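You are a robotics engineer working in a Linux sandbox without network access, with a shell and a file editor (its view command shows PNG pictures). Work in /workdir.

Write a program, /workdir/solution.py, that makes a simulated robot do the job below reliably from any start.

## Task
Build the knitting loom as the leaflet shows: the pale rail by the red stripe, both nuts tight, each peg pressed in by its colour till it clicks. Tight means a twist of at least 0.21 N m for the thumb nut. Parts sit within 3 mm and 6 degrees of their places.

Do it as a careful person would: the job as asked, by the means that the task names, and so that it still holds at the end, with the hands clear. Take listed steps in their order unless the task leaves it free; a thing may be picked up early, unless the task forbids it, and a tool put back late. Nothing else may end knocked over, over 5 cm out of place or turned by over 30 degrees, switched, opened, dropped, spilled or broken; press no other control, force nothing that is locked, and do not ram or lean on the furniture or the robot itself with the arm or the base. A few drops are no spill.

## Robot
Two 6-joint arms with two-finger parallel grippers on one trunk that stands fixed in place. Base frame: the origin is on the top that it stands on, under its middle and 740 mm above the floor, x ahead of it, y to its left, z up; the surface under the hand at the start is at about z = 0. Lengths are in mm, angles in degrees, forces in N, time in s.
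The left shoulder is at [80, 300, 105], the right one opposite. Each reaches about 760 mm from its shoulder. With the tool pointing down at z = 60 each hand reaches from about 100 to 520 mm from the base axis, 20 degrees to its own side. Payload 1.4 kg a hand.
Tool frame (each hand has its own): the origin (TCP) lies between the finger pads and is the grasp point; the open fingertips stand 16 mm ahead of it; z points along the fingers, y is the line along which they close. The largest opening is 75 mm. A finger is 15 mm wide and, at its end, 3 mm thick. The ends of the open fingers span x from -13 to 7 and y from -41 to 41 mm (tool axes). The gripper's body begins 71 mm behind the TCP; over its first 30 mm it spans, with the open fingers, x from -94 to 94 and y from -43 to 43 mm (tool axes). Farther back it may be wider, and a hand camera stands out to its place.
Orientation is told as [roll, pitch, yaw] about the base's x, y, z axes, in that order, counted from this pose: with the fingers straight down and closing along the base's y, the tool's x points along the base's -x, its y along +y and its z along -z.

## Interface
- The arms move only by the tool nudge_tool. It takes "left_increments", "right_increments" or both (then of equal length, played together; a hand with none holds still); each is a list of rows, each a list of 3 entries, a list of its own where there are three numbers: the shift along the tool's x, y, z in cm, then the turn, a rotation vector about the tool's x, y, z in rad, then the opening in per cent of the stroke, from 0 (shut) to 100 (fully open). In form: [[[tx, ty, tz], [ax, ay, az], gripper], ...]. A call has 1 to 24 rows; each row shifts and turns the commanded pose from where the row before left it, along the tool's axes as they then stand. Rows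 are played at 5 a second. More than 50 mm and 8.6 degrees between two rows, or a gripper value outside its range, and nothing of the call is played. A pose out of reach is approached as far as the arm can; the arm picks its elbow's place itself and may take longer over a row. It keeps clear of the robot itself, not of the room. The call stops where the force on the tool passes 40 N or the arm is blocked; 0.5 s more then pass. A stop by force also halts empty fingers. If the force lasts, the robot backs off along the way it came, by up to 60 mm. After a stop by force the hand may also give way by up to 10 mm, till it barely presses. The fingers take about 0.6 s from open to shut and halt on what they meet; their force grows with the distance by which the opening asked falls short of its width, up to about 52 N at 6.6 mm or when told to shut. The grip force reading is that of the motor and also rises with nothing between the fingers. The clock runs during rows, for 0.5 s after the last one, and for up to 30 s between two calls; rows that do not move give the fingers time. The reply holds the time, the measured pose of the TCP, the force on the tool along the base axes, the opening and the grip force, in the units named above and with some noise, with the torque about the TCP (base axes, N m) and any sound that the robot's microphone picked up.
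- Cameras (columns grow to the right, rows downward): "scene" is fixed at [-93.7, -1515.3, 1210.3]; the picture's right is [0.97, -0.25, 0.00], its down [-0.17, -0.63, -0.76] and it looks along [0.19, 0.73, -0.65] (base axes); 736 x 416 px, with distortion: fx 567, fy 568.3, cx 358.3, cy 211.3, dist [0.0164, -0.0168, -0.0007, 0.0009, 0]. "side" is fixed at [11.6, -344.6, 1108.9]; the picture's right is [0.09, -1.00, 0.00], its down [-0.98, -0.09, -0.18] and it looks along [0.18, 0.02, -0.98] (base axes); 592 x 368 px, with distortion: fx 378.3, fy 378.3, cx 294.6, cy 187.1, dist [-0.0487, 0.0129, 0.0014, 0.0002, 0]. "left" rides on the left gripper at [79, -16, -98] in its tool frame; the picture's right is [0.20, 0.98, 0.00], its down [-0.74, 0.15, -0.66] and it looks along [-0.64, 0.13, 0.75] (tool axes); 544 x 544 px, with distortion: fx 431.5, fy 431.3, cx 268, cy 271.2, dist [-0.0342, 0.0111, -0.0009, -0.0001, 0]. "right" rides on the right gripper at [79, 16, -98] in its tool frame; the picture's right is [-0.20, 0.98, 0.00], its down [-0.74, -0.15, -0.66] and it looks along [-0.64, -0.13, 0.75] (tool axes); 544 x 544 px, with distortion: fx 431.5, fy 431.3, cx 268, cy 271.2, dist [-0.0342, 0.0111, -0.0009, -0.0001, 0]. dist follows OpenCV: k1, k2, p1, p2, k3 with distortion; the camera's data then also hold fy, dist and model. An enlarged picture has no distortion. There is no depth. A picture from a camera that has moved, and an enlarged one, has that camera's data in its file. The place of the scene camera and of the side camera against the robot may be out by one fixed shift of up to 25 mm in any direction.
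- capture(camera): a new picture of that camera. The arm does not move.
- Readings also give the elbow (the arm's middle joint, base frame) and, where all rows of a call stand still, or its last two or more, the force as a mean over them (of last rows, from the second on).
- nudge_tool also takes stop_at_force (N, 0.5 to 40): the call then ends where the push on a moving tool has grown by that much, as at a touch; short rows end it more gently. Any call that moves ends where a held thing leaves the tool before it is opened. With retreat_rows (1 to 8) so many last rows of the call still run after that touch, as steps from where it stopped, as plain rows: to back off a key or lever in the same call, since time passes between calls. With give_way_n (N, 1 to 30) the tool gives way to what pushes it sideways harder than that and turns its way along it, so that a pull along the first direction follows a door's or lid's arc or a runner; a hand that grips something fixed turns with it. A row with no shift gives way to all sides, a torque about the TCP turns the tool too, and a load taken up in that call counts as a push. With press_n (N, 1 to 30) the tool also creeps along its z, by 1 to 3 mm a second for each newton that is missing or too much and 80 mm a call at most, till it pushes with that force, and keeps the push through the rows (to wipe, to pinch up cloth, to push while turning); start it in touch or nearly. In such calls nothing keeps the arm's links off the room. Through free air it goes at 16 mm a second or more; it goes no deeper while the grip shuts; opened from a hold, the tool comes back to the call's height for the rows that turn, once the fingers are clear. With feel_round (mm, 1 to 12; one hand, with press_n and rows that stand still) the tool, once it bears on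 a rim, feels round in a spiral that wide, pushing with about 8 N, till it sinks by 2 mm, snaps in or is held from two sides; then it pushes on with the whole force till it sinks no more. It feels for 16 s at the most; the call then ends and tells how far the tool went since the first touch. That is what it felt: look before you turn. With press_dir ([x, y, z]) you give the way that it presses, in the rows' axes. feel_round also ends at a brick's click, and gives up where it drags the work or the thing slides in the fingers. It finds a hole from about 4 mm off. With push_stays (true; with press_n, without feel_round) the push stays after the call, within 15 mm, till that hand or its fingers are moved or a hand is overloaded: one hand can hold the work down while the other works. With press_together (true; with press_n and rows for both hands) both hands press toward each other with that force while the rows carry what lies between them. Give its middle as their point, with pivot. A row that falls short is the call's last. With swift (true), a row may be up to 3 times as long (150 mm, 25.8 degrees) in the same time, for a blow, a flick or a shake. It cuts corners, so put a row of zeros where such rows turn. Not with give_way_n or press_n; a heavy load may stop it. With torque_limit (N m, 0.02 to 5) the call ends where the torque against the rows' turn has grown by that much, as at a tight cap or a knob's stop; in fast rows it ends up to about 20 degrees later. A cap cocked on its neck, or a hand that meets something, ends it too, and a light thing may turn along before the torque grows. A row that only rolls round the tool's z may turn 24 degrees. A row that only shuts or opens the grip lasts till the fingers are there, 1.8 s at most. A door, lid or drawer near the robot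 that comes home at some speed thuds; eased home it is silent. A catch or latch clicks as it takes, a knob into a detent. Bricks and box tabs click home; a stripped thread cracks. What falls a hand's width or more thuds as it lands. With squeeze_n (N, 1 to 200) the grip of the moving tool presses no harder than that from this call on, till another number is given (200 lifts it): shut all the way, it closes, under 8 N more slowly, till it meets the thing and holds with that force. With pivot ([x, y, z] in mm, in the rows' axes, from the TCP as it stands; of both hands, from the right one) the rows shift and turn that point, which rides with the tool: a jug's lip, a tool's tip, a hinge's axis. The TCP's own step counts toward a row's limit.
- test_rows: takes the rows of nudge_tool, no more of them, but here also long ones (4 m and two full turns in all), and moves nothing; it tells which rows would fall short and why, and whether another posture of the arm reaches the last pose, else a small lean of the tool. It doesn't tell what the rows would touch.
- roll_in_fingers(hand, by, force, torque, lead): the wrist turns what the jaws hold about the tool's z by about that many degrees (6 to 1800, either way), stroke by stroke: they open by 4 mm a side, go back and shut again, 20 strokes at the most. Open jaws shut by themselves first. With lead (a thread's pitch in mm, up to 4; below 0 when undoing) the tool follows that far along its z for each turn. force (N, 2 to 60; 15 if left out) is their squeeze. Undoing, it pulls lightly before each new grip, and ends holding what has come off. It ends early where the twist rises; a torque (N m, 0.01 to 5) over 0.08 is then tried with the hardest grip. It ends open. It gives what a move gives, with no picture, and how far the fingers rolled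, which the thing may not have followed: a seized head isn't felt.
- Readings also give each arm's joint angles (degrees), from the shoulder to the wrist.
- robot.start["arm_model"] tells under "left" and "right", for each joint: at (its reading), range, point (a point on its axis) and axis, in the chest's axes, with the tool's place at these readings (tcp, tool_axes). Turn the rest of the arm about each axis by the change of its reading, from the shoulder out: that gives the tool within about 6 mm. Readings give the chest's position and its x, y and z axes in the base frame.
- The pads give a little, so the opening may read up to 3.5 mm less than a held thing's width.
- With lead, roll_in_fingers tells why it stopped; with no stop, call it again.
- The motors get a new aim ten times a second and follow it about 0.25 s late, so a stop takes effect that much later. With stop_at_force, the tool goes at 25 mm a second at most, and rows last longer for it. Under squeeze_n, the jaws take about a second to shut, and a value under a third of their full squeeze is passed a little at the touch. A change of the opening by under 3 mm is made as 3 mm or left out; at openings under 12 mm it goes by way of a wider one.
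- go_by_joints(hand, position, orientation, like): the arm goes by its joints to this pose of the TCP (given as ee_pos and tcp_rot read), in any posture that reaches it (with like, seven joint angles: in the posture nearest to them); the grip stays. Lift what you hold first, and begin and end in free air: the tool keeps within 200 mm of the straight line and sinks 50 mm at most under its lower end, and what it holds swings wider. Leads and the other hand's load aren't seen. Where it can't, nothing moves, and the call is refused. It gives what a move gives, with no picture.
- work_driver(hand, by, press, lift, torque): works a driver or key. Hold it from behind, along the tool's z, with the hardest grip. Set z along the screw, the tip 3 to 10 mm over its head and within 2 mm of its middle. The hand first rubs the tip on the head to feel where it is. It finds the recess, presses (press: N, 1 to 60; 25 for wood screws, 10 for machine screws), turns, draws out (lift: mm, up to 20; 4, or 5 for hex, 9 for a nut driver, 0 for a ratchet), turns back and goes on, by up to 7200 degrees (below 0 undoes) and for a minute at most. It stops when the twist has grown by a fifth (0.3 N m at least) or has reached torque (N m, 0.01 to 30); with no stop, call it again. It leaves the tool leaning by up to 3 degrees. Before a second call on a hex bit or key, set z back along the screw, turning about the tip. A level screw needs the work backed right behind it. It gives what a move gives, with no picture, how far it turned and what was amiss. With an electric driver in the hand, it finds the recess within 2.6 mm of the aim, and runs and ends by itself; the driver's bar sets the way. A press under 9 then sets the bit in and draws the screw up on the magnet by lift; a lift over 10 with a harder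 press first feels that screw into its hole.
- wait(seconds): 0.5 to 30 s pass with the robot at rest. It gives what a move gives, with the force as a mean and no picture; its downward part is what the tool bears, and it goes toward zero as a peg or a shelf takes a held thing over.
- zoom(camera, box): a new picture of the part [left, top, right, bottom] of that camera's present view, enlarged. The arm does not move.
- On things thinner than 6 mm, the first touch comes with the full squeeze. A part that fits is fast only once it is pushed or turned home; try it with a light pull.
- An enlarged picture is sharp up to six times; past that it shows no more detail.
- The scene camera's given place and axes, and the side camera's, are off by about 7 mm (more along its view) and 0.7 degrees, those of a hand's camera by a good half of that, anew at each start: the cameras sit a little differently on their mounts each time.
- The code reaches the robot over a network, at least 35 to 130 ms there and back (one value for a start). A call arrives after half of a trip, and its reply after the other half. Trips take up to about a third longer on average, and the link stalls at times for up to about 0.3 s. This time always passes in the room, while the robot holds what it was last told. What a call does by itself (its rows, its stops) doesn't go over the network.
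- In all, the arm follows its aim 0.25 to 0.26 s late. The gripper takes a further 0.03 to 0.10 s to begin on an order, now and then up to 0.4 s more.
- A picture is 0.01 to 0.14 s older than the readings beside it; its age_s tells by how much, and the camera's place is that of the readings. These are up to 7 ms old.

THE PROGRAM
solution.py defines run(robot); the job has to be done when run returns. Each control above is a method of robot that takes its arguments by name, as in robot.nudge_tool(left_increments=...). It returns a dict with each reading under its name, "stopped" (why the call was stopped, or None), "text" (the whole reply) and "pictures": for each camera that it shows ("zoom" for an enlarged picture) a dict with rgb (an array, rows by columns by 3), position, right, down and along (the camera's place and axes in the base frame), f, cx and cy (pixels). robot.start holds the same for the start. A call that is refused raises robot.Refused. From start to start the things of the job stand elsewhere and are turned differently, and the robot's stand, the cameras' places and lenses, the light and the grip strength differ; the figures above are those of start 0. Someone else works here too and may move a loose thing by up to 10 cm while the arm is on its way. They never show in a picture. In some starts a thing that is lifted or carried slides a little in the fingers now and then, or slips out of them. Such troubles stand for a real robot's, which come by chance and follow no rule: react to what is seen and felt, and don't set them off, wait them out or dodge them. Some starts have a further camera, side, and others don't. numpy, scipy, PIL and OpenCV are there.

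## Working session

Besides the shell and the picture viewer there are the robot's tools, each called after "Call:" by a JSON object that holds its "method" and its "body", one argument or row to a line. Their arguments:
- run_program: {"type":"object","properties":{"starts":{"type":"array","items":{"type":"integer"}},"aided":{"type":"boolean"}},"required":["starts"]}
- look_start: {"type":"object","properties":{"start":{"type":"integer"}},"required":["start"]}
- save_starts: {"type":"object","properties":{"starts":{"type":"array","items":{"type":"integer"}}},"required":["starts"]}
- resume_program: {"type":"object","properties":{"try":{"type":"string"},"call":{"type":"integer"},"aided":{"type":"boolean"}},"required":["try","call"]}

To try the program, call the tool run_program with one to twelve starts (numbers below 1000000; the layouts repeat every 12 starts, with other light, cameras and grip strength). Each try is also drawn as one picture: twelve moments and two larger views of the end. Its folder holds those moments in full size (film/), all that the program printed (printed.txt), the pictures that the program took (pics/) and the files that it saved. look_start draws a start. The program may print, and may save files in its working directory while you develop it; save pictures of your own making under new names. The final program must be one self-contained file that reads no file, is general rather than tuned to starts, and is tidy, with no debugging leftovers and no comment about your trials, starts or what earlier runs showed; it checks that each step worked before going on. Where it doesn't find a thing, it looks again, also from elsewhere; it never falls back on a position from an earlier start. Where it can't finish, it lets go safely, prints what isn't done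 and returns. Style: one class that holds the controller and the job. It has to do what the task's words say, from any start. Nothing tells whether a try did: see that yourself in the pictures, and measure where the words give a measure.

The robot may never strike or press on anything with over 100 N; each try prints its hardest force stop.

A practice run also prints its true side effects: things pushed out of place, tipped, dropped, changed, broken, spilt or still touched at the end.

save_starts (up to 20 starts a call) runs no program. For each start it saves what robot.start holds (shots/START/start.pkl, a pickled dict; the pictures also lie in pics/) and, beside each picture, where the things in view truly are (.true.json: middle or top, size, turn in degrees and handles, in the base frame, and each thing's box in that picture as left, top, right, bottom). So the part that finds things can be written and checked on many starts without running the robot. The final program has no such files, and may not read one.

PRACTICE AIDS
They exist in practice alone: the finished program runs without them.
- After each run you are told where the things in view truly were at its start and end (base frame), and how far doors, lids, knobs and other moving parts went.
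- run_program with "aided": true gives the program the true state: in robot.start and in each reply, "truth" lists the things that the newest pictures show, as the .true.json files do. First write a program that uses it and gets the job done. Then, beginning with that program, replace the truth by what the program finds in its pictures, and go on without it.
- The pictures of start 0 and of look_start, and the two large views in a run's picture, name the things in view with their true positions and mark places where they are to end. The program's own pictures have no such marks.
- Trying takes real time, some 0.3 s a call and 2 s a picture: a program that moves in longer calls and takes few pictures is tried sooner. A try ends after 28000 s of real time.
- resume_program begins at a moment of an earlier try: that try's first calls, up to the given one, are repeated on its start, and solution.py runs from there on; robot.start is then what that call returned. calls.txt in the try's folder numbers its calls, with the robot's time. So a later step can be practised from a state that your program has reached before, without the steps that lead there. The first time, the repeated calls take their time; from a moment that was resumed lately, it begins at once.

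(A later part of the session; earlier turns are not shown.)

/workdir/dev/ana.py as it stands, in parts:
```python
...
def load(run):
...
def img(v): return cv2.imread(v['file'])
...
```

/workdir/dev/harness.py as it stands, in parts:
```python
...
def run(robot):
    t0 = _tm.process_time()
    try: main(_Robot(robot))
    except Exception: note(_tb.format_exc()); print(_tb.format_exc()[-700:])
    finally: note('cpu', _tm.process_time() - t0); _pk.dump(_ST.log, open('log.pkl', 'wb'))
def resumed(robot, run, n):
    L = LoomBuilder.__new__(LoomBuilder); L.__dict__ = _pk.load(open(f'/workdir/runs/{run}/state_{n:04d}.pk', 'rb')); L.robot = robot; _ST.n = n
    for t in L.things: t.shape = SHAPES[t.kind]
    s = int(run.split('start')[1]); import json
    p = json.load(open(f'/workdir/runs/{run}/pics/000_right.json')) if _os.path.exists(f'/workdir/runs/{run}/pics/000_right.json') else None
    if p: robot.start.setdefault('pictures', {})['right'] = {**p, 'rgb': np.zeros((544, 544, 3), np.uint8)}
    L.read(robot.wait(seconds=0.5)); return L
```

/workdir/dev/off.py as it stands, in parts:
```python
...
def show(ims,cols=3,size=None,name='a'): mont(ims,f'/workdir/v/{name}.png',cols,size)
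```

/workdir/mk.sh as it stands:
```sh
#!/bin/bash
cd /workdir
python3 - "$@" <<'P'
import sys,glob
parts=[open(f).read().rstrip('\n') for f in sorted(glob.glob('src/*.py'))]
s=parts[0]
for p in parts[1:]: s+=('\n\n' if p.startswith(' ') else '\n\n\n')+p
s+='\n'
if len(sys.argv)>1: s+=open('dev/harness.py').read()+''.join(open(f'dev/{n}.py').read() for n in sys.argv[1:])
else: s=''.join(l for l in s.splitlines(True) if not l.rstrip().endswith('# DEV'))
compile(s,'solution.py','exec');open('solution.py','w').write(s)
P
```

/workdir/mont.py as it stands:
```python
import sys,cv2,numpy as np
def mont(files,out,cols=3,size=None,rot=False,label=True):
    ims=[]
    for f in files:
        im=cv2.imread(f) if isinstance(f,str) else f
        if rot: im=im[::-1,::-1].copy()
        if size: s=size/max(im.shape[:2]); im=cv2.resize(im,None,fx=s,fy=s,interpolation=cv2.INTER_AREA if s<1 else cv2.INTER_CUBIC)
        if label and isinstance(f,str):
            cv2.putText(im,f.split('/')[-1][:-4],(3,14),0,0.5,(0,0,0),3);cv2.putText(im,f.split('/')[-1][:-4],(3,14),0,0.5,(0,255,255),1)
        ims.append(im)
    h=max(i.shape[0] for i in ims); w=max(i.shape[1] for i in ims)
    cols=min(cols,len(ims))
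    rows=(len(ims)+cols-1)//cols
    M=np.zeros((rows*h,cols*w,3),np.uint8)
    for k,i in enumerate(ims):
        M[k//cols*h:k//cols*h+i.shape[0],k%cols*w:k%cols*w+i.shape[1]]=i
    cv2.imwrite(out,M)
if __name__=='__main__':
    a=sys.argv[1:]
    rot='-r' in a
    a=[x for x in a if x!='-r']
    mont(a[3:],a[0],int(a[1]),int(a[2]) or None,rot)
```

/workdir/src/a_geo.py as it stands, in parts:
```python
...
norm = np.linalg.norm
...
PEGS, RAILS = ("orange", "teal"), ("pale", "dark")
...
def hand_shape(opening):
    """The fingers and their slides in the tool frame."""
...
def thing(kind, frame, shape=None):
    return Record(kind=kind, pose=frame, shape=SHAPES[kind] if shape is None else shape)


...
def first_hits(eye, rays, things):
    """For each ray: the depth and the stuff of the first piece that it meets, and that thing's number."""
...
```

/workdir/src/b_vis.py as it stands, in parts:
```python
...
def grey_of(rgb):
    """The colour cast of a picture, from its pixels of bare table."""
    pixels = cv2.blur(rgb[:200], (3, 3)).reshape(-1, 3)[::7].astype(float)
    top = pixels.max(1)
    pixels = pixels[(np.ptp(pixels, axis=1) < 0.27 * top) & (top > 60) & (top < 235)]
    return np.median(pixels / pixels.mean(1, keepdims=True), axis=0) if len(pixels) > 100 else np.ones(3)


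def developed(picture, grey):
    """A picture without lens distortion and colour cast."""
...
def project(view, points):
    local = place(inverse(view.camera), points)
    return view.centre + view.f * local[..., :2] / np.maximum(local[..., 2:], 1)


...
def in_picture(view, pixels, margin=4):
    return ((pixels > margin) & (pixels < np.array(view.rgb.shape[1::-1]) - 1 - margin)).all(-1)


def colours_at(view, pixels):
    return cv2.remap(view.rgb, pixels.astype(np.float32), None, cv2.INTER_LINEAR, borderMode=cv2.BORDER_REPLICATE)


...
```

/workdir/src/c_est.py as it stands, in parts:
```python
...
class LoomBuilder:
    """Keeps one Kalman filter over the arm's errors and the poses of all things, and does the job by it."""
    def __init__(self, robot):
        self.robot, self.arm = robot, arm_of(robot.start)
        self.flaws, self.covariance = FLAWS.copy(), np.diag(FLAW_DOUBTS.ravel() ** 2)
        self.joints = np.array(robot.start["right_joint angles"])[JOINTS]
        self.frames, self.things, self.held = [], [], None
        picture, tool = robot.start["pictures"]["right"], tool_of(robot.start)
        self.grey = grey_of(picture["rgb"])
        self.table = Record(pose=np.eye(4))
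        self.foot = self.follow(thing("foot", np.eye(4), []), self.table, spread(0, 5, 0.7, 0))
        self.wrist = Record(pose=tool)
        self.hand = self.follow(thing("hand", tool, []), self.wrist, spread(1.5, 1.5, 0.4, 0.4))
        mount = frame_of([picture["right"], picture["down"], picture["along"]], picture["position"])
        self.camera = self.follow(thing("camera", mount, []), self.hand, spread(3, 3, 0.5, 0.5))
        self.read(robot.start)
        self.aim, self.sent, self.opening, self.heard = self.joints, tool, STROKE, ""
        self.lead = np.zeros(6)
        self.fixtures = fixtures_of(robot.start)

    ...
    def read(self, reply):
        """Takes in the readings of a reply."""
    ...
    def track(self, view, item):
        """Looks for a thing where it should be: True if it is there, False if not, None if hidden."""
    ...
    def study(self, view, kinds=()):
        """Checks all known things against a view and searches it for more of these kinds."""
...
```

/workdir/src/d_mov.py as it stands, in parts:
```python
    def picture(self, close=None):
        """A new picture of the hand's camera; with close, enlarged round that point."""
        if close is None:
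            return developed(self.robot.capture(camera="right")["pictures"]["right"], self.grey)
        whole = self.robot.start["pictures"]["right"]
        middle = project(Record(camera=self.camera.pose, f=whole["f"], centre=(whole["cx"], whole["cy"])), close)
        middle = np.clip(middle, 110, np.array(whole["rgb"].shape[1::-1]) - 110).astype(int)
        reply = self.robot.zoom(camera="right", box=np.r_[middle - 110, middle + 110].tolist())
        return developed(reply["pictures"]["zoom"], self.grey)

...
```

```bash
cd /workdir && python3 - <<'P'
import re
s=open('src/d_mov.py').read()
s=s.replace('''        whole = self.robot.start["pictures"]["right"]
        middle = project(Record(camera=self.camera.pose, f=whole["f"], centre=(whole["cx"], whole["cy"])), close)
        middle = np.clip(middle, 110, np.array(whole["rgb"].shape[1::-1]) - 110).astype(int)
''','''        self.lens.camera = self.camera.pose
        middle = np.clip(project(self.lens, close), 110, np.array(self.lens.size) - 110).astype(int)
''')
open('src/d_mov.py','w').write(s)
s=open('src/c_est.py').read()
s=s.replace('''        self.grey = grey_of(picture["rgb"])
''','''        self.grey = grey_of(picture["rgb"])
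        self.lens = Record(f=picture["f"], centre=(picture["cx"], picture["cy"]), size=picture["rgb"].shape[1::-1])
''')
open('src/c_est.py','w').write(s)
s=open('dev/harness.py').read()
a=s.index("    s = int(run.split('start')[1])");b=s.index("    L.read(robot.wait")
s=s[:a]+"""    if not hasattr(L, 'lens'):
        p = _pk.load(open(f"/workdir/shots/{run.split('start')[1]}/start.pkl", 'rb'))['pictures']['right']; L.lens = Record(f=p['f'], centre=(p['cx'], p['cy']), size=(544, 544))
"""+s[b:]
open('dev/harness.py','w').write(s)
P
ls shots; ./mk.sh x0 x6
```

```text
0
1
10
11
12
13
14
15
16
17
18
19
2
3
4
5
6
7
8
9
```

Call:
{"method": "resume_program", "body": {
  "try": "015_start6",
  "call": 232,
  "aided": true
}}

```text
start 6: the program ran to its end; ended at 480 s after 106 calls; force stops 0; side effects: kb nut1 is still touched; picture: runs/017_start6/film.png
truly, at the start (base frame, mm): knitting loom stand middle [268.0, -250.0, 41.0], turned -94.0 degrees; pale rail middle [384.0, -166.0, 11.0], turned -86.0 degrees; dark rail middle [461.0, -297.0, 11.0], turned -88.0 degrees; clamp bar middle [279.0, -21.0, 7.0], turned -169.0 degrees; clamp bar middle [131.0, -123.0, 7.0], turned 13.0 degrees; orange loom peg middle [102.0, -454.0, 7.0], turned -142.0 degrees; teal loom peg middle [386.0, -486.0, 7.0], turned 88.0 degrees; orange loom peg middle [196.0, -484.0, 7.0], turned -167.0 degrees; teal loom peg middle [288.0, -592.0, 34.0], turned 90.0 degrees; orange loom peg middle [181.0, -683.0, 7.0], turned -121.0 degrees; teal loom peg middle [160.0, -520.0, 7.0], turned 95.0 degrees; orange loom peg middle [387.0, -375.0, 7.0], turned 108.0 degrees; teal loom peg middle [355.0, -743.0, 7.0], turned -73.0 degrees; orange loom peg middle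 [380.0, -589.0, 7.0], turned -63.0 degrees; teal loom peg middle [83.0, -592.0, 7.0], turned -65.0 degrees; thumb nut middle [130.0, 27.0, 8.0], turned 127.0 degrees
truly, at the end (base frame, mm): knitting loom stand middle [268.0, -250.0, 41.0], turned -94.0 degrees; pale rail middle [240.0, -249.0, 45.0], turned -94.0 degrees; dark rail middle [296.0, -251.0, 45.0], turned 87.0 degrees; clamp bar middle [259.0, -379.0, 63.0], turned 87.0 degrees; clamp bar middle [276.0, -120.0, 63.0], turned -94.0 degrees; orange loom peg middle [102.0, -454.0, 7.0], turned -142.0 degrees; teal loom peg middle [386.0, -486.0, 7.0], turned 88.0 degrees; orange loom peg middle [196.0, -484.0, 7.0], turned -167.0 degrees; orange loom peg middle [181.0, -683.0, 7.0], turned -121.0 degrees; teal loom peg middle [160.0, -520.0, 7.0], turned 95.0 degrees; orange loom peg middle [387.0, -375.0, 7.0], turned 108.0 degrees; teal loom peg middle [355.0, -743.0, 7.0], turned -73.0 degrees; orange loom peg middle [380.0, -589.0, 7.0], turned -63.0 degrees; teal loom peg middle [83.0, -592.0, 7.0], turned -65.0 degrees; thumb nut middle [276.0, -120.0, 77.0], turned 33.0 degrees; thumb nut middle [283.0, 72.0, 8.0], turned -75.0 degrees
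```

```bash
cd /workdir && cut -c1-200 runs/017_start6/notes.txt
```

```text
[237 t374] grip hand [-0.32  0.15 73.17] q6 -92.97 dq6 0.06 T [0.2, -0.2, 0.01] [-0.4, -0.2, 1.2] 29.6 0.0
[238 t378] turned hand [ 0.45  1.17 72.25] q6 87.39 dq6 2.0 T [0.09, -0.18, 0.08] [3.8, 1.1, 0.9] 28.9 11.1
[241 t382] nut True [-130.18   -0.38   71.85] [('knitting', [268.0, -250.0, 41.0], -94.0, 0), ('thumb nu', [276.0, -120.0, 79.0], -135.0, 0), ('thumb nu', [283.0, 72.0, 8.0], -75.0, 0)]
[241 t382] back hand [ 2.07  0.64 72.49] q6 -92.45 dq6 -0.93 T [-0.06, -0.01, -0.04] [3.0, 2.2, 1.0] 41.8 0.1
[242 t385] grip hand [ 1.14  1.58 72.1 ] q6 -93.42 dq6 0.04 T [0.07, -0.11, -0.05] [-3.4, -3.9, -0.6] 29.2 10.7
[243 t388] turned hand [-1.23  0.17 71.31] q6 86.9 dq6 1.87 T [0.11, -0.12, 0.09] [2.7, 1.7, 0.8] 29.6 10.8
[246 t392] nut True [-130.16   -0.37   71.18] [('knitting', [268.0, -250.0, 41.0], -94.0, 0), ('thumb nu', [276.0, -120.0, 79.0], 28.0, 0), ('thumb nu', [283.0, 72.0, 8.0], -75.0, 0)]
[246 t392] back hand [ 1.59 -1.64 71.01] q6 -92.28 dq6 -1.1 T [-0.03, 0.04, -0.07] [2.7, 3.1, 1.7] 42.5 0.1
[247 t395] grip hand [ 0.32 -0.03 70.33] q6 -93.11 dq6 -0.26 T [0.03, -0.02, -0.05] [1.3, 0.8, -0.3] 29.2 11.0
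[248 t398] turned hand [-0.17  0.33 70.71] q6 87.18 dq6 1.56 T [0.04, -0.08, 0.07] [2.8, 1.5, -0.2] 28.9 9.5
[251 t403] nut True [-130.14   -0.34   70.47] [('knitting', [268.0, -250.0, 41.0], -94.0, 0), ('thumb nu', [276.0, -120.0, 78.0], -166.0, 0), ('thumb nu', [283.0, 72.0, 8.0], -75.0, 0)]
[251 t403] back hand [ 1.45  0.86 71.26] q6 -92.76 dq6 -0.6 T [-0.05, 0.0, -0.03] [3.7, 2.9, 1.6] 41.8 0.0
[257 t415] step hand [ 0.61  0.44 70.86] q6 -87.09 dq6 1.45 T [-0.17, 0.33, 0.07] [-0.3, -1.9, -0.2] 28.9 51.6
[258 t416] step hand [ 0.78  0.45 70.92] q6 -79.43 dq6 1.58 T [-0.26, 0.33, 0.08] [-2.4, -1.0, -0.1] 28.9 51.5
[259 t418] step hand [ 0.38  0.05 70.84] q6 -71.87 dq6 1.66 T [-0.22, 0.39, 0.04] [-1.7, -3.3, -0.2] 28.9 52.2
[260 t418] step hand [ 0.25 -0.01 70.65] q6 -64.3 dq6 1.58 T [-0.15, 0.47, 0.08] [-1.2, -2.3, 1.5] 28.9 52.2
[261 t420] step hand [ 0.72  0.4  70.41] q6 -56.74 dq6 1.39 T [-0.17, 0.39, 0.08] [-2.0, -1.1, 2.7] 28.9 51.7
[262 t421] step hand [ 0.41  0.2  70.64] q6 -49.21 dq6 1.13 T [0.1, 0.04, 0.07] [-3.5, -3.2, 1.4] 28.9 52.3
[263 t422] step hand [ 0.65  0.27 70.48] q6 -42.17 dq6 1.27 T [-0.13, 0.24, 0.11] [-2.4, -1.2, 1.1] 28.9 51.6
[264 t423] step hand [ 0.25  0.25 70.44] q6 -34.85 dq6 1.05 T [0.11, 0.03, 0.08] [-0.5, -0.1, 0.2] 28.9 51.4
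[265 t424] step hand [ 0.02  0.05 70.45] q6 -27.84 dq6 1.08 T [-0.05, 0.18, 0.1] [-2.5, -3.7, -0.9] 28.9 51.8
[266 t425] step hand [ 0.19  0.4  70.54] q6 -20.85 dq6 1.09 T [-0.12, 0.17, 0.07] [-1.3, -1.6, -0.7] 28.9 52.4
[267 t426] step hand [ 0.    0.36 70.25] q6 -13.97 dq6 1.17 T [0.05, 0.04, 0.07] [-3.2, -3.0, -1.6] 28.6 51.7
[268 t427] step hand [ 0.02  0.66 70.27] q6 -6.96 dq6 1.1 T [-0.13, 0.1, 0.07] [-3.0, -2.0, 1.1] 28.6 51.8
[269 t428] step hand [-0.02  0.69 70.18] q6 -0.02 dq6 1.09 T [0.04, -0.16, 0.04] [-2.8, -1.3, -0.4] 28.6 51.1
[270 t429] step hand [-0.24  0.72 70.2 ] q6 6.88 dq6 1.14 T [0.23, -0.11, 0.1] [-4.0, -3.7, -1.1] 28.6 52.2
[271 t430] step hand [ 0.2   0.91 70.32] q6 13.69 dq6 1.3 T [0.15, -0.12, 0.11] [1.5, 0.7, 0.0] 28.6 51.4
[272 t431] step hand [ 0.35  0.89 70.24] q6 20.47 dq6 1.52 T [-0.02, 0.1, 0.13] [4.3, 3.0, 3.1] 28.6 51.9
[273 t432] step hand [ 0.44  1.16 70.39] q6 27.16 dq6 1.88 T [-0.11, -0.17, 0.21] [3.2, 2.8, 1.3] 28.6 52.1
[274 t432] [('knitting', [268.0, -250.0, 41.0], -94.0, 0), ('thumb nu', [276.0, -120.0, 77.0], 60.0, 0), ('thumb nu', [283.0, 72.0, 8.0], -75.0, 0)]
[275 t433] step hand [ 0.45  1.09 70.29] q6 28.03 dq6 1.9 T [0.17, 0.09, 0.24] [4.2, 3.2, 1.0] 28.6 51.8
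[276 t434] step hand [ 0.46  1.12 70.27] q6 28.98 dq6 1.83 T [-0.34, 0.09, 0.3] [4.2, 4.4, 2.9] 28.6 51.7
[277 t434] [('knitting', [268.0, -250.0, 41.0], -94.0, 0), ('thumb nu', [276.0, -120.0, 77.0], 58.0, 0), ('thumb nu', [283.0, 72.0, 8.0], -75.0, 0)]
[278 t436] step hand [ 0.58  1.05 70.23] q6 29.84 dq6 1.86 T [-0.19, -0.19, 0.24] [2.1, 3.6, 1.5] 28.6 51.3
[279 t436] step hand [ 0.48  1.07 70.25] q6 30.55 dq6 2.04 T [0.09, 0.11, 0.26] [4.1, 2.1, 1.7] 28.6 51.5
[280 t436] [('knitting', [268.0, -250.0, 41.0], -94.0, 0), ('thumb nu', [276.0, -120.0, 77.0], 56.0, 0), ('thumb nu', [283.0, 72.0, 8.0], -75.0, 0)]
[281 t438] step hand [ 0.6   0.99 70.32] q6 31.06 dq6 2.42 T [0.18, -0.22, 0.31] [-5.2, -1.0, -4.7] 28.6 52.2
[282 t439] step hand [ 0.61  1.11 70.18] q6 31.98 dq6 2.39 T [0.13, -0.19, 0.31] [-3.0, 0.4, -1.3] 28.6 51.9
[283 t439] [('knitting', [268.0, -250.0, 41.0], -94.0, 0), ('thumb nu', [276.0, -120.0, 77.0], 54.0, 0), ('thumb nu', [283.0, 72.0, 8.0], -75.0, 0)]
[284 t440] step hand [ 0.63  1.04 70.28] q6 32.89 dq6 2.37 T [0.1, -0.2, 0.33] [-1.5, 1.9, -2.2] 28.6 52.5
[285 t441] step hand [ 0.46  0.75 70.65] q6 33.58 dq6 2.58 T [0.34, -0.07, 0.29] [-1.0, -1.5, -3.5] 28.6 52.2
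[286 t441] [('knitting', [268.0, -250.0, 41.0], -94.0, 0), ('thumb nu', [276.0, -120.0, 77.0], 53.0, 0), ('thumb nu', [283.0, 72.0, 8.0], -75.0, 0)]
[287 t442] step hand [ 0.38  0.68 70.45] q6 34.98 dq6 2.07 T [-0.23, 0.06, 0.31] [0.0, -0.5, 2.1] 28.9 52.0
[288 t443] step hand [ 0.58  0.91 70.43] q6 35.56 dq6 2.39 T [0.06, -0.17, 0.34] [-0.6, 1.2, 0.1] 28.9 52.3
[289 t443] [('knitting', [268.0, -250.0, 41.0], -94.0, 0), ('thumb nu', [276.0, -120.0, 77.0], 51.0, 0), ('thumb nu', [283.0, 72.0, 8.0], -75.0, 0)]
[290 t444] step hand [ 0.5   0.82 70.5 ] q6 35.99 dq6 2.85 T [0.27, -0.17, 0.32] [0.4, 1.3, -0.3] 28.9 52.0
[291 t445] step hand [ 0.42  0.83 70.47] q6 36.77 dq6 2.97 T [0.15, -0.21, 0.38] [2.8, 1.3, 2.7] 28.9 51.7
[292 t445] [('knitting', [268.0, -250.0, 41.0], -94.0, 0), ('thumb nu', [276.0, -120.0, 77.0], 49.0, 0), ('thumb nu', [283.0, 72.0, 8.0], -75.0, 0)]
[293 t447] step hand [ 0.44  0.86 70.35] q6 38.0 dq6 2.64 T [-0.15, -0.03, 0.43] [3.9, 3.4, 6.0] 28.9 52.1
[294 t448] step hand [ 0.45  0.89 70.24] q6 38.92 dq6 2.62 T [0.03, -0.15, 0.39] [3.1, 2.4, 5.4] 28.9 52.0
[295 t448] [('knitting', [268.0, -250.0, 41.0], -94.0, 0), ('thumb nu', [276.0, -120.0, 77.0], 47.0, 0), ('thumb nu', [283.0, 72.0, 8.0], -75.0, 0)]
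[296 t449] step hand [ 0.47  0.91 70.31] q6 39.6 dq6 2.84 T [-0.05, -0.08, 0.45] [3.6, 2.2, 5.2] 28.9 51.9
[297 t450] step hand [ 0.48  0.93 70.5 ] q6 40.25 dq6 3.09 T [0.0, -0.14, 0.45] [2.6, 2.5, 3.6] 28.9 51.2
[298 t450] [('knitting', [268.0, -250.0, 41.0], -94.0, 0), ('thumb nu', [276.0, -120.0, 77.0], 46.0, 0), ('thumb nu', [283.0, 72.0, 8.0], -75.0, 0)]
[299 t451] step hand [ 0.5   0.87 70.4 ] q6 41.31 dq6 2.94 T [0.17, -0.17, 0.42] [2.5, 1.2, 3.6] 28.9 51.8
[300 t452] step hand [ 0.52  0.88 70.49] q6 42.02 dq6 3.13 T [-0.09, -0.06, 0.48] [3.7, 2.9, 2.0] 28.9 52.2
[301 t452] [('knitting', [268.0, -250.0, 41.0], -94.0, 0), ('thumb nu', [276.0, -120.0, 77.0], 44.0, 0), ('thumb nu', [283.0, 72.0, 8.0], -75.0, 0)]
[302 t453] step hand [ 0.54  0.91 70.46] q6 43.0 dq6 3.06 T [-0.01, -0.07, 0.45] [4.7, 2.4, 3.0] 28.9 52.0
[303 t454] step hand [ 0.56  0.93 70.55] q6 43.8 dq6 3.17 T [-0.13, 0.01, 0.5] [5.0, 3.5, 3.4] 28.9 52.1
[304 t454] [('knitting', [268.0, -250.0, 41.0], -94.0, 0), ('thumb nu', [276.0, -120.0, 77.0], 42.0, 0), ('thumb nu', [283.0, 72.0, 8.0], -75.0, 0)]
[305 t456] step hand [ 0.58  0.86 70.54] q6 44.73 dq6 3.15 T [-0.21, 0.1, 0.52] [4.5, 3.6, 3.4] 28.9 51.9
[306 t457] step hand [ 0.6   0.89 70.53] q6 45.54 dq6 3.26 T [-0.22, 0.03, 0.57] [4.7, 3.4, 4.0] 28.9 51.9
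[307 t457] [('knitting', [268.0, -250.0, 41.0], -94.0, 0), ('thumb nu', [276.0, -120.0, 77.0], 40.0, 0), ('thumb nu', [283.0, 72.0, 8.0], -75.0, 0)]
[308 t458] step hand [ 0.73  1.01 70.5 ] q6 46.37 dq6 3.34 T [-0.31, -0.03, 0.57] [3.5, 4.2, 3.2] 28.9 51.8
[309 t459] step hand [ 0.75  1.02 70.27] q6 47.01 dq6 3.61 T [-0.28, -0.1, 0.53] [3.8, 3.5, 4.3] 28.9 51.8
[310 t459] [('knitting', [268.0, -250.0, 41.0], -94.0, 0), ('thumb nu', [276.0, -120.0, 77.0], 39.0, 0), ('thumb nu', [283.0, 72.0, 8.0], -75.0, 0)]
[311 t460] step hand [ 0.67  0.85 70.38] q6 47.75 dq6 3.79 T [0.13, -0.01, 0.51] [3.5, 2.7, 2.2] 28.9 52.6
[312 t461] step hand [ 0.81  0.87 70.35] q6 48.65 dq6 3.81 T [-0.18, -0.06, 0.59] [3.5, 3.2, 3.1] 28.9 52.0
[313 t461] [('knitting', [268.0, -250.0, 41.0], -94.0, 0), ('thumb nu', [276.0, -120.0, 77.0], 37.0, 0), ('thumb nu', [283.0, 72.0, 8.0], -75.0, 0)]
[314 t462] step hand [ 0.74  0.7  70.38] q6 49.76 dq6 3.62 T [0.05, 0.0, 0.58] [4.1, 1.6, 1.9] 28.9 51.8
[315 t463] step hand [ 0.64  0.9  70.34] q6 50.24 dq6 4.06 T [-0.06, -0.12, 0.55] [0.2, 3.3, -0.7] 28.9 51.8
[316 t463] [('knitting', [268.0, -250.0, 41.0], -94.0, 0), ('thumb nu', [276.0, -120.0, 77.0], 36.0, 0), ('thumb nu', [283.0, 72.0, 8.0], -75.0, 0)]
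[317 t464] step hand [ 0.68  0.84 70.43] q6 51.46 dq6 3.77 T [-0.11, 0.07, 0.57] [4.3, 2.3, 2.0] 28.9 52.0
[318 t466] step hand [ 0.52  0.76 70.  ] q6 52.7 dq6 3.46 T [-0.21, -0.03, 0.57] [3.5, 3.7, 3.9] 28.9 51.6
[319 t466] [('knitting', [268.0, -250.0, 41.0], -94.0, 0), ('thumb nu', [276.0, -120.0, 77.0], 35.0, 0), ('thumb nu', [283.0, 72.0, 8.0], -75.0, 0)]
[320 t467] step hand [ 0.53  0.79 70.01] q6 53.59 dq6 3.5 T [-0.05, -0.03, 0.54] [3.8, 3.4, 1.8] 28.9 52.4
[321 t468] step hand [ 0.37  0.6  69.79] q6 54.41 dq6 3.6 T [-0.19, 0.09, 0.55] [4.6, 2.4, 4.3] 28.9 51.6
[322 t468] [('knitting', [268.0, -250.0, 41.0], -94.0, 0), ('thumb nu', [276.0, -120.0, 77.0], 35.0, 0), ('thumb nu', [283.0, 72.0, 8.0], -75.0, 0)]
[323 t469] step hand [ 0.41  0.43 69.86] q6 55.53 dq6 3.41 T [0.01, -0.05, 0.49] [-2.9, -1.3, 1.0] 28.9 52.4
[324 t470] step hand [ 0.14  0.35 69.97] q6 56.76 dq6 3.12 T [0.07, -0.04, 0.44] [4.4, 2.5, 1.5] 28.9 52.4
[325 t470] [('knitting', [268.0, -250.0, 41.0], -94.0, 0), ('thumb nu', [276.0, -120.0, 77.0], 34.0, 0), ('thumb nu', [283.0, 72.0, 8.0], -75.0, 0)]
[326 t471] step hand [ 0.18  0.37 70.05] q6 57.91 dq6 2.91 T [-0.15, -0.01, 0.48] [3.7, 3.5, 1.9] 28.9 51.8
[327 t472] step hand [ 0.19  0.5  70.04] q6 58.75 dq6 3.01 T [-0.1, -0.08, 0.45] [2.8, 3.7, 1.7] 28.9 52.0
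[328 t472] [('knitting', [268.0, -250.0, 41.0], -94.0, 0), ('thumb nu', [276.0, -120.0, 77.0], 33.0, 0), ('thumb nu', [283.0, 72.0, 8.0], -75.0, 0)]
[329 t473] step hand [ 0.23  0.33 70.06] q6 59.92 dq6 2.77 T [-0.21, 0.0, 0.44] [4.8, 3.3, 4.8] 28.9 51.6
[330 t474] step hand [ 0.26  0.46 70.13] q6 60.9 dq6 2.74 T [-0.1, -0.05, 0.39] [3.8, 2.7, 2.8] 28.9 52.0
[331 t474] [('knitting', [268.0, -250.0, 41.0], -94.0, 0), ('thumb nu', [276.0, -120.0, 77.0], 33.0, 0), ('thumb nu', [283.0, 72.0, 8.0], -75.0, 0)]
[332 t476] step hand [ 0.38  0.69 70.21] q6 62.05 dq6 2.52 T [-0.08, -0.05, 0.37] [4.8, 2.6, 3.2] 28.6 52.0
[333 t477] step hand [ 0.39  0.91 70.11] q6 62.8 dq6 2.73 T [0.0, 0.0, 0.35] [2.1, 2.2, 2.6] 28.6 51.0
[334 t477] [('knitting', [268.0, -250.0, 41.0], -94.0, 0), ('thumb nu', [276.0, -120.0, 77.0], 33.0, 0), ('thumb nu', [283.0, 72.0, 8.0], -75.0, 0)]
[335 t478] step hand [ 0.71  1.17 70.02] q6 64.21 dq6 2.26 T [-0.27, 0.08, 0.29] [3.8, 3.7, 2.9] 28.6 50.5
[336 t479] step hand [ 0.95  1.39 69.98] q6 64.98 dq6 2.44 T [0.01, 0.0, 0.25] [-0.4, 1.4, 0.3] 28.6 50.5
[337 t479] [('knitting', [268.0, -250.0, 41.0], -94.0, 0), ('thumb nu', [276.0, -120.0, 77.0], 33.0, 0), ('thumb nu', [283.0, 72.0, 8.0], -75.0, 0)]
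[338 t480] step hand [ 0.67  1.34 69.9 ] q6 66.8 dq6 1.58 T [-0.1, 0.12, 0.18] [4.6, 1.9, 2.4] 28.6 49.6
[338 t480] cpu 3.64
```

```bash
cd /workdir && ls shots/*/pics/*side.png | wc -l; python3 - <<'P'
import cv2,glob,sys
sys.path.insert(0,'/workdir')
from mont import mont
ims=[];seen=set()
for s in range(20):
    f=glob.glob(f'shots/{s}/pics/*side.png')
    if f and s%12 not in seen:
        seen.add(s%12);im=cv2.imread(f[0]);cv2.putText(im,str(s),(5,25),0,.9,(0,255,255),2);ims.append(im)
print(seen);mont(ims[:9],'v/a.png',3,520)
P
```

```text
20
{0, 1, 2, 3, 4, 5, 6, 7, 8, 9, 10, 11}
```

View /workdir/v/a.png

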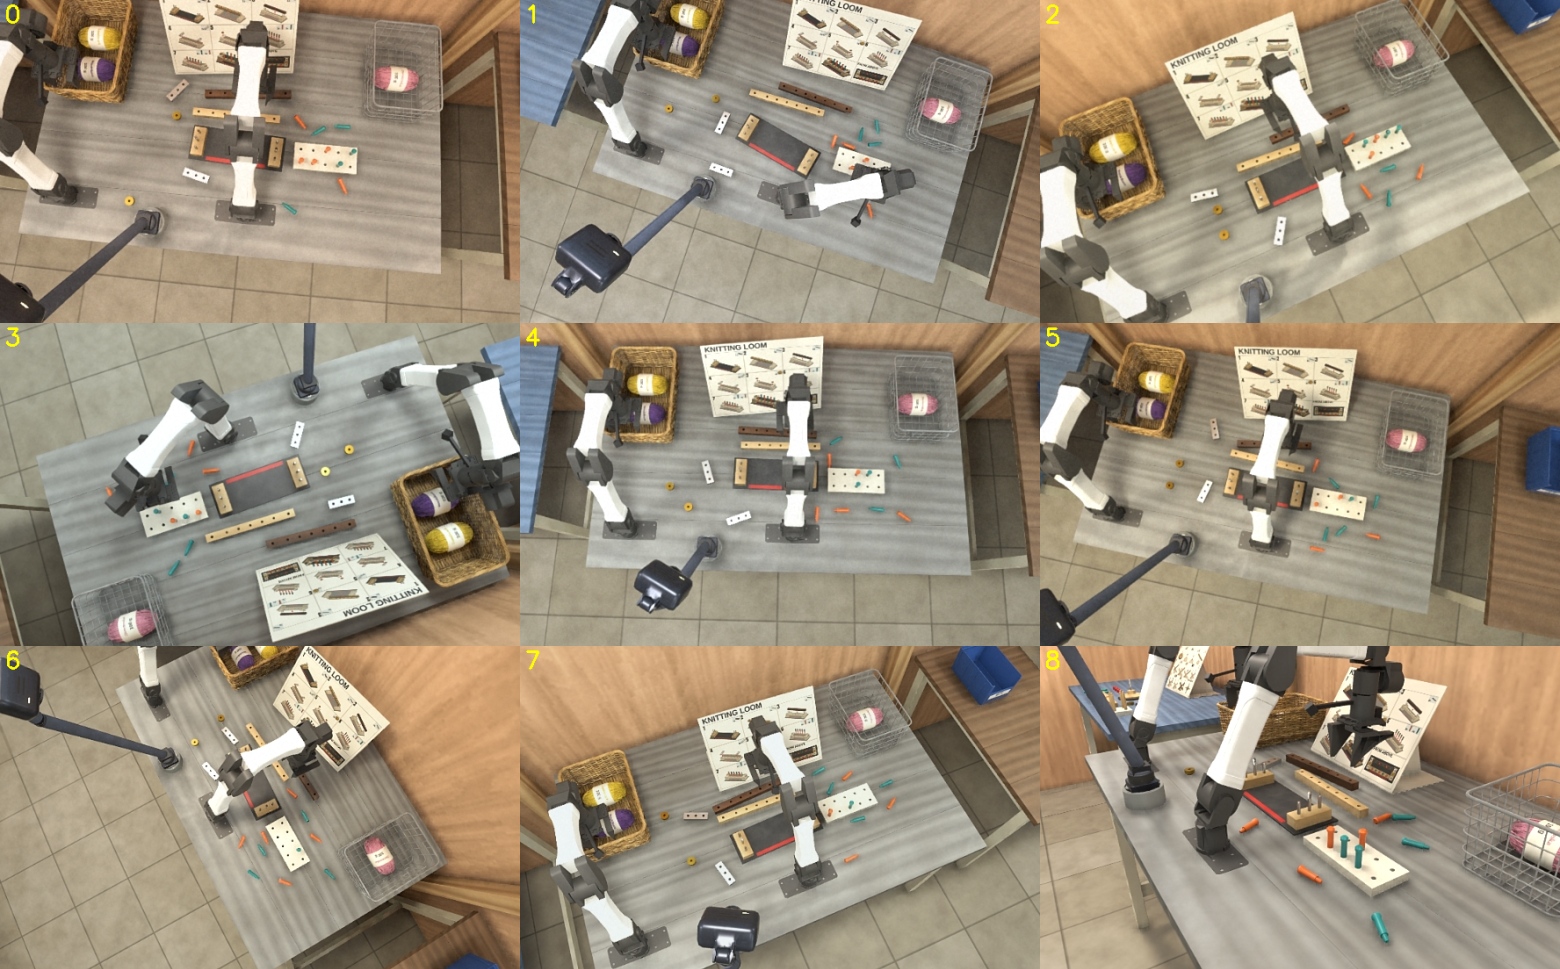

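```bash
cd /workdir && cat dev/t2.py | head -40; ls runs/009_start3 | head -20; ls runs/014_start3 | grep state; python3 - <<'P'
import pickle
w=pickle.load(open('/workdir/dev/world3.pk','rb'));print(type(w),w[0])
P
```

```text
import os
os.environ['OMP_NUM_THREADS']='1';os.environ['OPENBLAS_NUM_THREADS']='1'
import ana,sys,time,pickle
exec(''.join(open(f'../src/{n}.py').read()+'\n\n' for n in('a_geo','b_vis','c_est')))
cv2.setNumThreads(1)
def draw(w):
    im=np.clip(w.rgb[...,::-1]*255,0,255).astype(np.uint8).copy();T=[]
    for k,f,C,note in getattr(w,'fits',[]):
        if f.count:
            w.camera=C;U=project(w,f.points)
            for u,g in zip(U,f.good): cv2.circle(im,(int(u[0]*8),int(u[1]*8)),7,((255,200,0) if note else (0,255,0)) if g else (255,0,255),-1,cv2.LINE_AA,3)
            T.append((f'{k[:2]}{f.count}/{f.share:.2f}',im.shape[0]-U.mean(0)))
    im=im[::-1,::-1].copy()
    for t,u in T: cv2.putText(im,t,(int(u[0])-30,int(u[1])+22),0,.42,(0,0,0),3);cv2.putText(im,t,(int(u[0])-30,int(u[1])+22),0,.42,(0,255,255),1)
    return im
def survey(run,verbose=True):
    log,V=ana.load(run);st=log[0][2];st['pictures']['right']['rgb']=cv2.imread(f'../runs/{run}/pics/000_right.png')[...,::-1].copy()
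    L=LoomBuilder(Record(start=st));W=[];t=time.time();q=L.joints;s=np.zeros(6)
    for v in V: v['rgb']=ana.img(v)[...,::-1].copy()
    L.grey=np.median([grey_of(v['rgb']) for v in V],0)
    for v in V:
        w=developed(v,L.grey);w.reply=v['r'];q1=ana.read_q(v['r']);s=np.clip(s-(q1-q)/.3,-1,1);q=q1;w.slack=s;W.append(w)
    L.read(W[0].reply);L.track(W[0],L.hand)
    for kinds in (['stand'],['holder','pale','dark','bar','nut'],PEGS):
        for w in W:
            w.fits=[];L.slack=w.slack;L.read(w.reply);L.study(w,kinds)
    return L,W,time.time()-t
if __name__=='__main__':
  for s in sys.argv[1:]:
    L,W,t=survey(f'009_start{s}')
    print(s,round(t),{k:len(L.all_of(k)) for k in COUNT if len(L.all_of(k))!=COUNT[k]},[(i.kind,i.missed) for i in L.things if i.missed],'low',[(n,k,f.count,round(float(f.share),2)) for n,w in enumerate(W) for k,f,_,_ in w.fits if f.count>40 and f.share<.6])
    print('  ',L.flaws[:3].ravel(),twist_between(np.eye(4),L.foot.local)[2:5]*[1,57,57],twist_between(np.eye(4),L.hand.local)*[1,1,1,57,57,57])
    for n,w in enumerate(W): cv2.imwrite(f'../v/s{s}_{n:02d}.png',draw(w))
calls.txt
film
film.png
log.pkl
pics
printed.txt
solution.py
state_0045.pk
state_0048.pk
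state_0066.pk
state_0079.pk
state_0093.pk
state_0105.pk
state_0121.pk
<class 'tuple'> [('stand', array([[ 2.82703915e-02,  9.99598128e-01,  2.08986537e-03,
         2.70422254e+02],
       [-9.99599156e-01,  2.82734770e-02, -1.46193914e-03,
        -2.46023556e+02],
       [-1.52043939e-03, -2.04769807e-03,  9.99996748e-01,
        -1.44317499e-01],
       [ 0.00000000e+00,  0.00000000e+00,  0.00000000e+00,
         1.00000000e+00]]), None), ('pale', array([[-1.68460995e-02,  9.99858032e-01,  3.52800769e-04,
         3.84935706e+02],
       [-9.99858056e-01, -1.68459996e-02, -2.84154108e-04,
        -3.14454207e+02],
       [-2.78170486e-04, -3.57537579e-04,  9.99999897e-01,
         2.64424413e-02],
       [ 0.00000000e+00,  0.00000000e+00,  0.00000000e+00,
         1.00000000e+00]]), None), ('dark', array([[ 7.13349818e-02, -9.97452415e-01,  5.39279910e-06,
         4.72006585e+02],
       [ 9.97452273e-01,  7.13349687e-02, -5.34514310e-04,
        -1.33256993e+02],
       [ 5.32767894e-04,  4.35086283e-05,  9.99999857e-01,
         6.03297483e-02],
       [ 0.00000000e+00,  0.00000000e+00,  0.00000000e+00,
         1.00000000e+00]]), None), ('bar', array([[-8.43698308e-01, -5.36817612e-01,  1.30221283e-04,
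         1.43047381e+02],
       [ 5.36817530e-01, -8.43698276e-01, -3.98524892e-04,
        -7.10192169e+01],
       [ 3.23802653e-04, -2.66329710e-04,  9.99999912e-01,
        -4.72517904e-02],
       [ 0.00000000e+00,  0.00000000e+00,  0.00000000e+00,
         1.00000000e+00]]), None), ('bar', array([[ 6.31397780e-02, -9.98004577e-01, -4.81641541e-04,
         4.03192131e+02],
       [ 9.98004606e-01,  6.31399671e-02, -3.88065816e-04,
        -3.36496970e+00],
       [ 4.17702292e-04, -4.56178087e-04,  9.99999809e-01,
         4.94531516e-02],
       [ 0.00000000e+00,  0.00000000e+00,  0.00000000e+00,
         1.00000000e+00]]), None), ('nut', array([[ 9.99999994e-01,  4.75018343e-05,  9.98470218e-05,
         2.90581376e+02],
       [-4.75123984e-05,  9.99999993e-01,  1.05802526e-04,
        -2.16735500e+01],
       [-9.98419953e-05, -1.05807269e-04,  9.99999989e-01,
        -4.97627611e-02],
       [ 0.00000000e+00,  0.00000000e+00,  0.00000000e+00,
         1.00000000e+00]]), None), ('nut', array([[ 9.95020538e-01, -9.96700957e-02,  2.59477458e-05,
         2.44274767e+02],
       [ 9.96700936e-02,  9.95020536e-01,  7.12482913e-05,
         8.01583347e+01],
       [-3.29198640e-05, -6.83072989e-05,  9.99999997e-01,
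        -2.90557936e-03],
       [ 0.00000000e+00,  0.00000000e+00,  0.00000000e+00,
         1.00000000e+00]]), None), ('holder', array([[-1.34125931e-02, -9.99909659e-01, -8.80825719e-04,
         2.73802045e+02],
       [ 9.99909902e-01, -1.34130601e-02,  5.26443125e-04,
        -5.43333295e+02],
       [-5.38210134e-04, -8.73685392e-04,  9.99999474e-01,
         9.54320201e-02],
       [ 0.00000000e+00,  0.00000000e+00,  0.00000000e+00,
         1.00000000e+00]]), None), ('teal', array([[-1.34040312e-02, -9.99891746e-01,  6.06870723e-03,
         2.95623553e+02],
       [ 9.99903855e-01, -1.34252564e-02, -3.47036779e-03,
        -5.00923841e+02],
       [ 3.55146606e-03,  6.02160684e-03,  9.99975563e-01,
         5.99571809e+00],
       [ 0.00000000e+00,  0.00000000e+00,  0.00000000e+00,
         1.00000000e+00]]), (42, -22.5)), ('orange', array([[-1.33923442e-02, -9.99894841e-01,  5.56350375e-03,
         2.95153940e+02],
       [ 9.99890107e-01, -1.34272430e-02, -6.28354034e-03,
        -4.59023801e+02],
       [ 6.35758209e-03,  5.47874103e-03,  9.99964782e-01,
         5.89300986e+00],
       [ 0.00000000e+00,  0.00000000e+00,  0.00000000e+00,
         1.00000000e+00]]), (84, -22.5)), ('teal', array([[-3.84588372e-02, -6.77133851e-01, -7.34854180e-01,
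         4.14238644e+02],
       [ 3.53917461e-02, -7.35859869e-01,  6.76208309e-01,
        -5.49056567e+02],
       [-9.98633237e-01, -1.58731570e-06,  5.22652643e-02,
         5.33409295e+00],
       [ 0.00000000e+00,  0.00000000e+00,  0.00000000e+00,
         1.00000000e+00]]), None), ('teal', array([[ 3.23579976e-02,  7.85650857e-01,  6.17823349e-01,
         4.22774245e+02],
       [-4.10893613e-02,  6.18670131e-01, -7.84575639e-01,
        -5.70701004e+02],
       [-9.98631376e-01,  1.32983801e-06,  5.23008186e-02,
         5.39359504e+00],
       [ 0.00000000e+00,  0.00000000e+00,  0.00000000e+00,
         1.00000000e+00]]), None), ('teal', array([[-1.34122705e-02, -9.99905830e-01,  2.90539174e-03,
         2.51849181e+02],
       [ 9.99902287e-01, -1.34235605e-02, -3.90187389e-03,
        -5.85479905e+02],
       [ 3.94050715e-03,  2.85277485e-03,  9.99988167e-01,
         6.01663847e+00],
       [ 0.00000000e+00,  0.00000000e+00,  0.00000000e+00,
         1.00000000e+00]]), (-42, 22.5)), ('orange', array([[-1.34045277e-02, -9.99897257e-01,  5.07887037e-03,
         2.96236971e+02],
       [ 9.99878157e-01, -1.34445606e-02, -7.93183358e-03,
        -5.42903617e+02],
       [ 7.99930182e-03,  4.97192907e-03,  9.99955645e-01,
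         5.97008353e+00],
       [ 0.00000000e+00,  0.00000000e+00,  0.00000000e+00,
         1.00000000e+00]]), (0, -22.5)), ('teal', array([[ 3.49538619e-02,  7.44970010e-01,  6.66181591e-01,
         1.41898132e+02],
       [-3.90363385e-02,  6.67097957e-01, -7.43946557e-01,
        -5.04266615e+02],
       [-9.98626252e-01, -1.48489308e-06,  5.23985514e-02,
         5.41790266e+00],
       [ 0.00000000e+00,  0.00000000e+00,  0.00000000e+00,
         1.00000000e+00]]), None), ('orange', array([[ 5.11062845e-02, -2.18860539e-01,  9.74416857e-01,
         1.16903223e+02],
       [ 1.14620340e-02,  9.75756150e-01,  2.18560192e-01,
        -7.36496063e+02],
       [-9.98627443e-01, -1.00016826e-06,  5.23758584e-02,
         5.38535825e+00],
       [ 0.00000000e+00,  0.00000000e+00,  0.00000000e+00,
         1.00000000e+00]]), None), ('orange', array([[-1.08455575e-02,  9.78276958e-01, -2.07018278e-01,
         1.77293466e+02],
       [-5.11761402e-02, -2.07302179e-01, -9.76937464e-01,
        -3.56246657e+02],
       [-9.98630751e-01, -1.03505574e-06,  5.23127464e-02,
         5.40511707e+00],
       [ 0.00000000e+00,  0.00000000e+00,  0.00000000e+00,
         1.00000000e+00]]), None)]
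```

```bash
cd /workdir/dev && cat > t6.py <<'P'
import sys;sys.path.insert(0,'/workdir/dev')
import ana
runs={s:ana.load(f'009_start{s}') for s in sys.argv[1:]}
for s,(log,V) in runs.items():
    for v in V: v['rgb']=ana.img(v)[...,::-1].copy()
exec(open('/workdir/dev/off.py').read())
for s,(log,V) in runs.items():
    st=log[0][2];st['pictures']['right']['rgb']=cv2.imread(f'/workdir/runs/009_start{s}/pics/000_right.png')[...,::-1].copy()
    L=LoomBuilder(Record(start=st));W=[]
    for v in V: w=developed(v,L.grey);w.reply=v['r'];W.append(w)
    L.read(W[0].reply);L.track(W[0],L.hand)
    for kinds in (['stand'],['holder','pale','dark','bar','nut'],PEGS):
        for w in W: w.fits=[];L.read(w.reply);L.study(w,kinds)
    out=[]
    for w in W: L.read(w.reply);out.append(Record(rgb=w.rgb.astype(np.float16),f=w.f,centre=w.centre,camera=L.camera.pose,hand=L.hand.pose))
    pickle.dump((out,{k:v for k,v in L.__dict__.items() if k not in('robot','reply')}),open(f'/tmp/off/views{s}.pk','wb'));print(s,len(W),len(L.things))
P
(python3 t6.py 0 1 26 3 4 5 & python3 t6.py 6 7 8 9 10 11; wait)
```

```text
6 24 18
7 24 18
8 24 17
9 24 18
10 24 18
11 24 18
0 24 18
1 24 18
26 24 18
3 24 17
4 24 18
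5 24 18
```

```bash
cd /workdir/dev && cat > t7.py <<'P'
exec(open('/workdir/dev/off.py').read())
CELL=5
GRID=np.stack([*np.meshgrid(np.arange(-100,700,CELL),np.arange(-1000,400,CELL),indexing='ij'),np.zeros((160,280))],-1).astype(float)
def bare_in(view,things):
    pixels=project(view,GRID);eye=view.camera[:3,3]
    seen=in_picture(view,pixels,8)&(norm(GRID-eye,axis=2)<700)
    seen[seen]=first_hits(eye,GRID[seen]-eye,things)[2]<0
    light=np.log(cv2.GaussianBlur(view.rgb.mean(2),(0,0),1)+.05)
    busy=cv2.morphologyEx(light,cv2.MORPH_GRADIENT,np.ones((5,5)))
    colour=cv2.blur(view.rgb,(5,5));sat=np.ptp(colour,axis=2)/(colour.max(2)+.05)
    bad=cv2.dilate(((busy>.2)|(sat>.16)).astype(np.float32),np.ones((11,11)))
    return seen,seen&(cv2.remap(bad,pixels.astype(np.float32),None,cv2.INTER_NEAREST)<.5)
ims=[]
for s in (0,1,26,3,4,5,6,7,8,9,10,11):
    W,D=pickle.load(open(f'/tmp/off/views{s}.pk','rb'));S=B=0;C=0
    for w in W:
        w.rgb=w.rgb.astype(np.float32);a,b=bare_in(w,[*D['things'],D['fixtures'],thing('hand',w.hand,hand_shape(75))]);S=S+a;B=B+b;C=C+a[...,None]*colours_at(w,project(w,GRID))
    C=(C/np.maximum(S,1)[...,None]*255).clip(0,255).astype(np.uint8)[...,::-1]
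    M=np.dstack([(S==0)*160,np.minimum(B,3)*80,((S>0)&(B==0))*255]).astype(np.uint8)
    ims.append(np.vstack([C[::-1,::-1],M[::-1,::-1]]))
show(ims,4,400)
P
python3 t7.py
```

```text
(no output)
```

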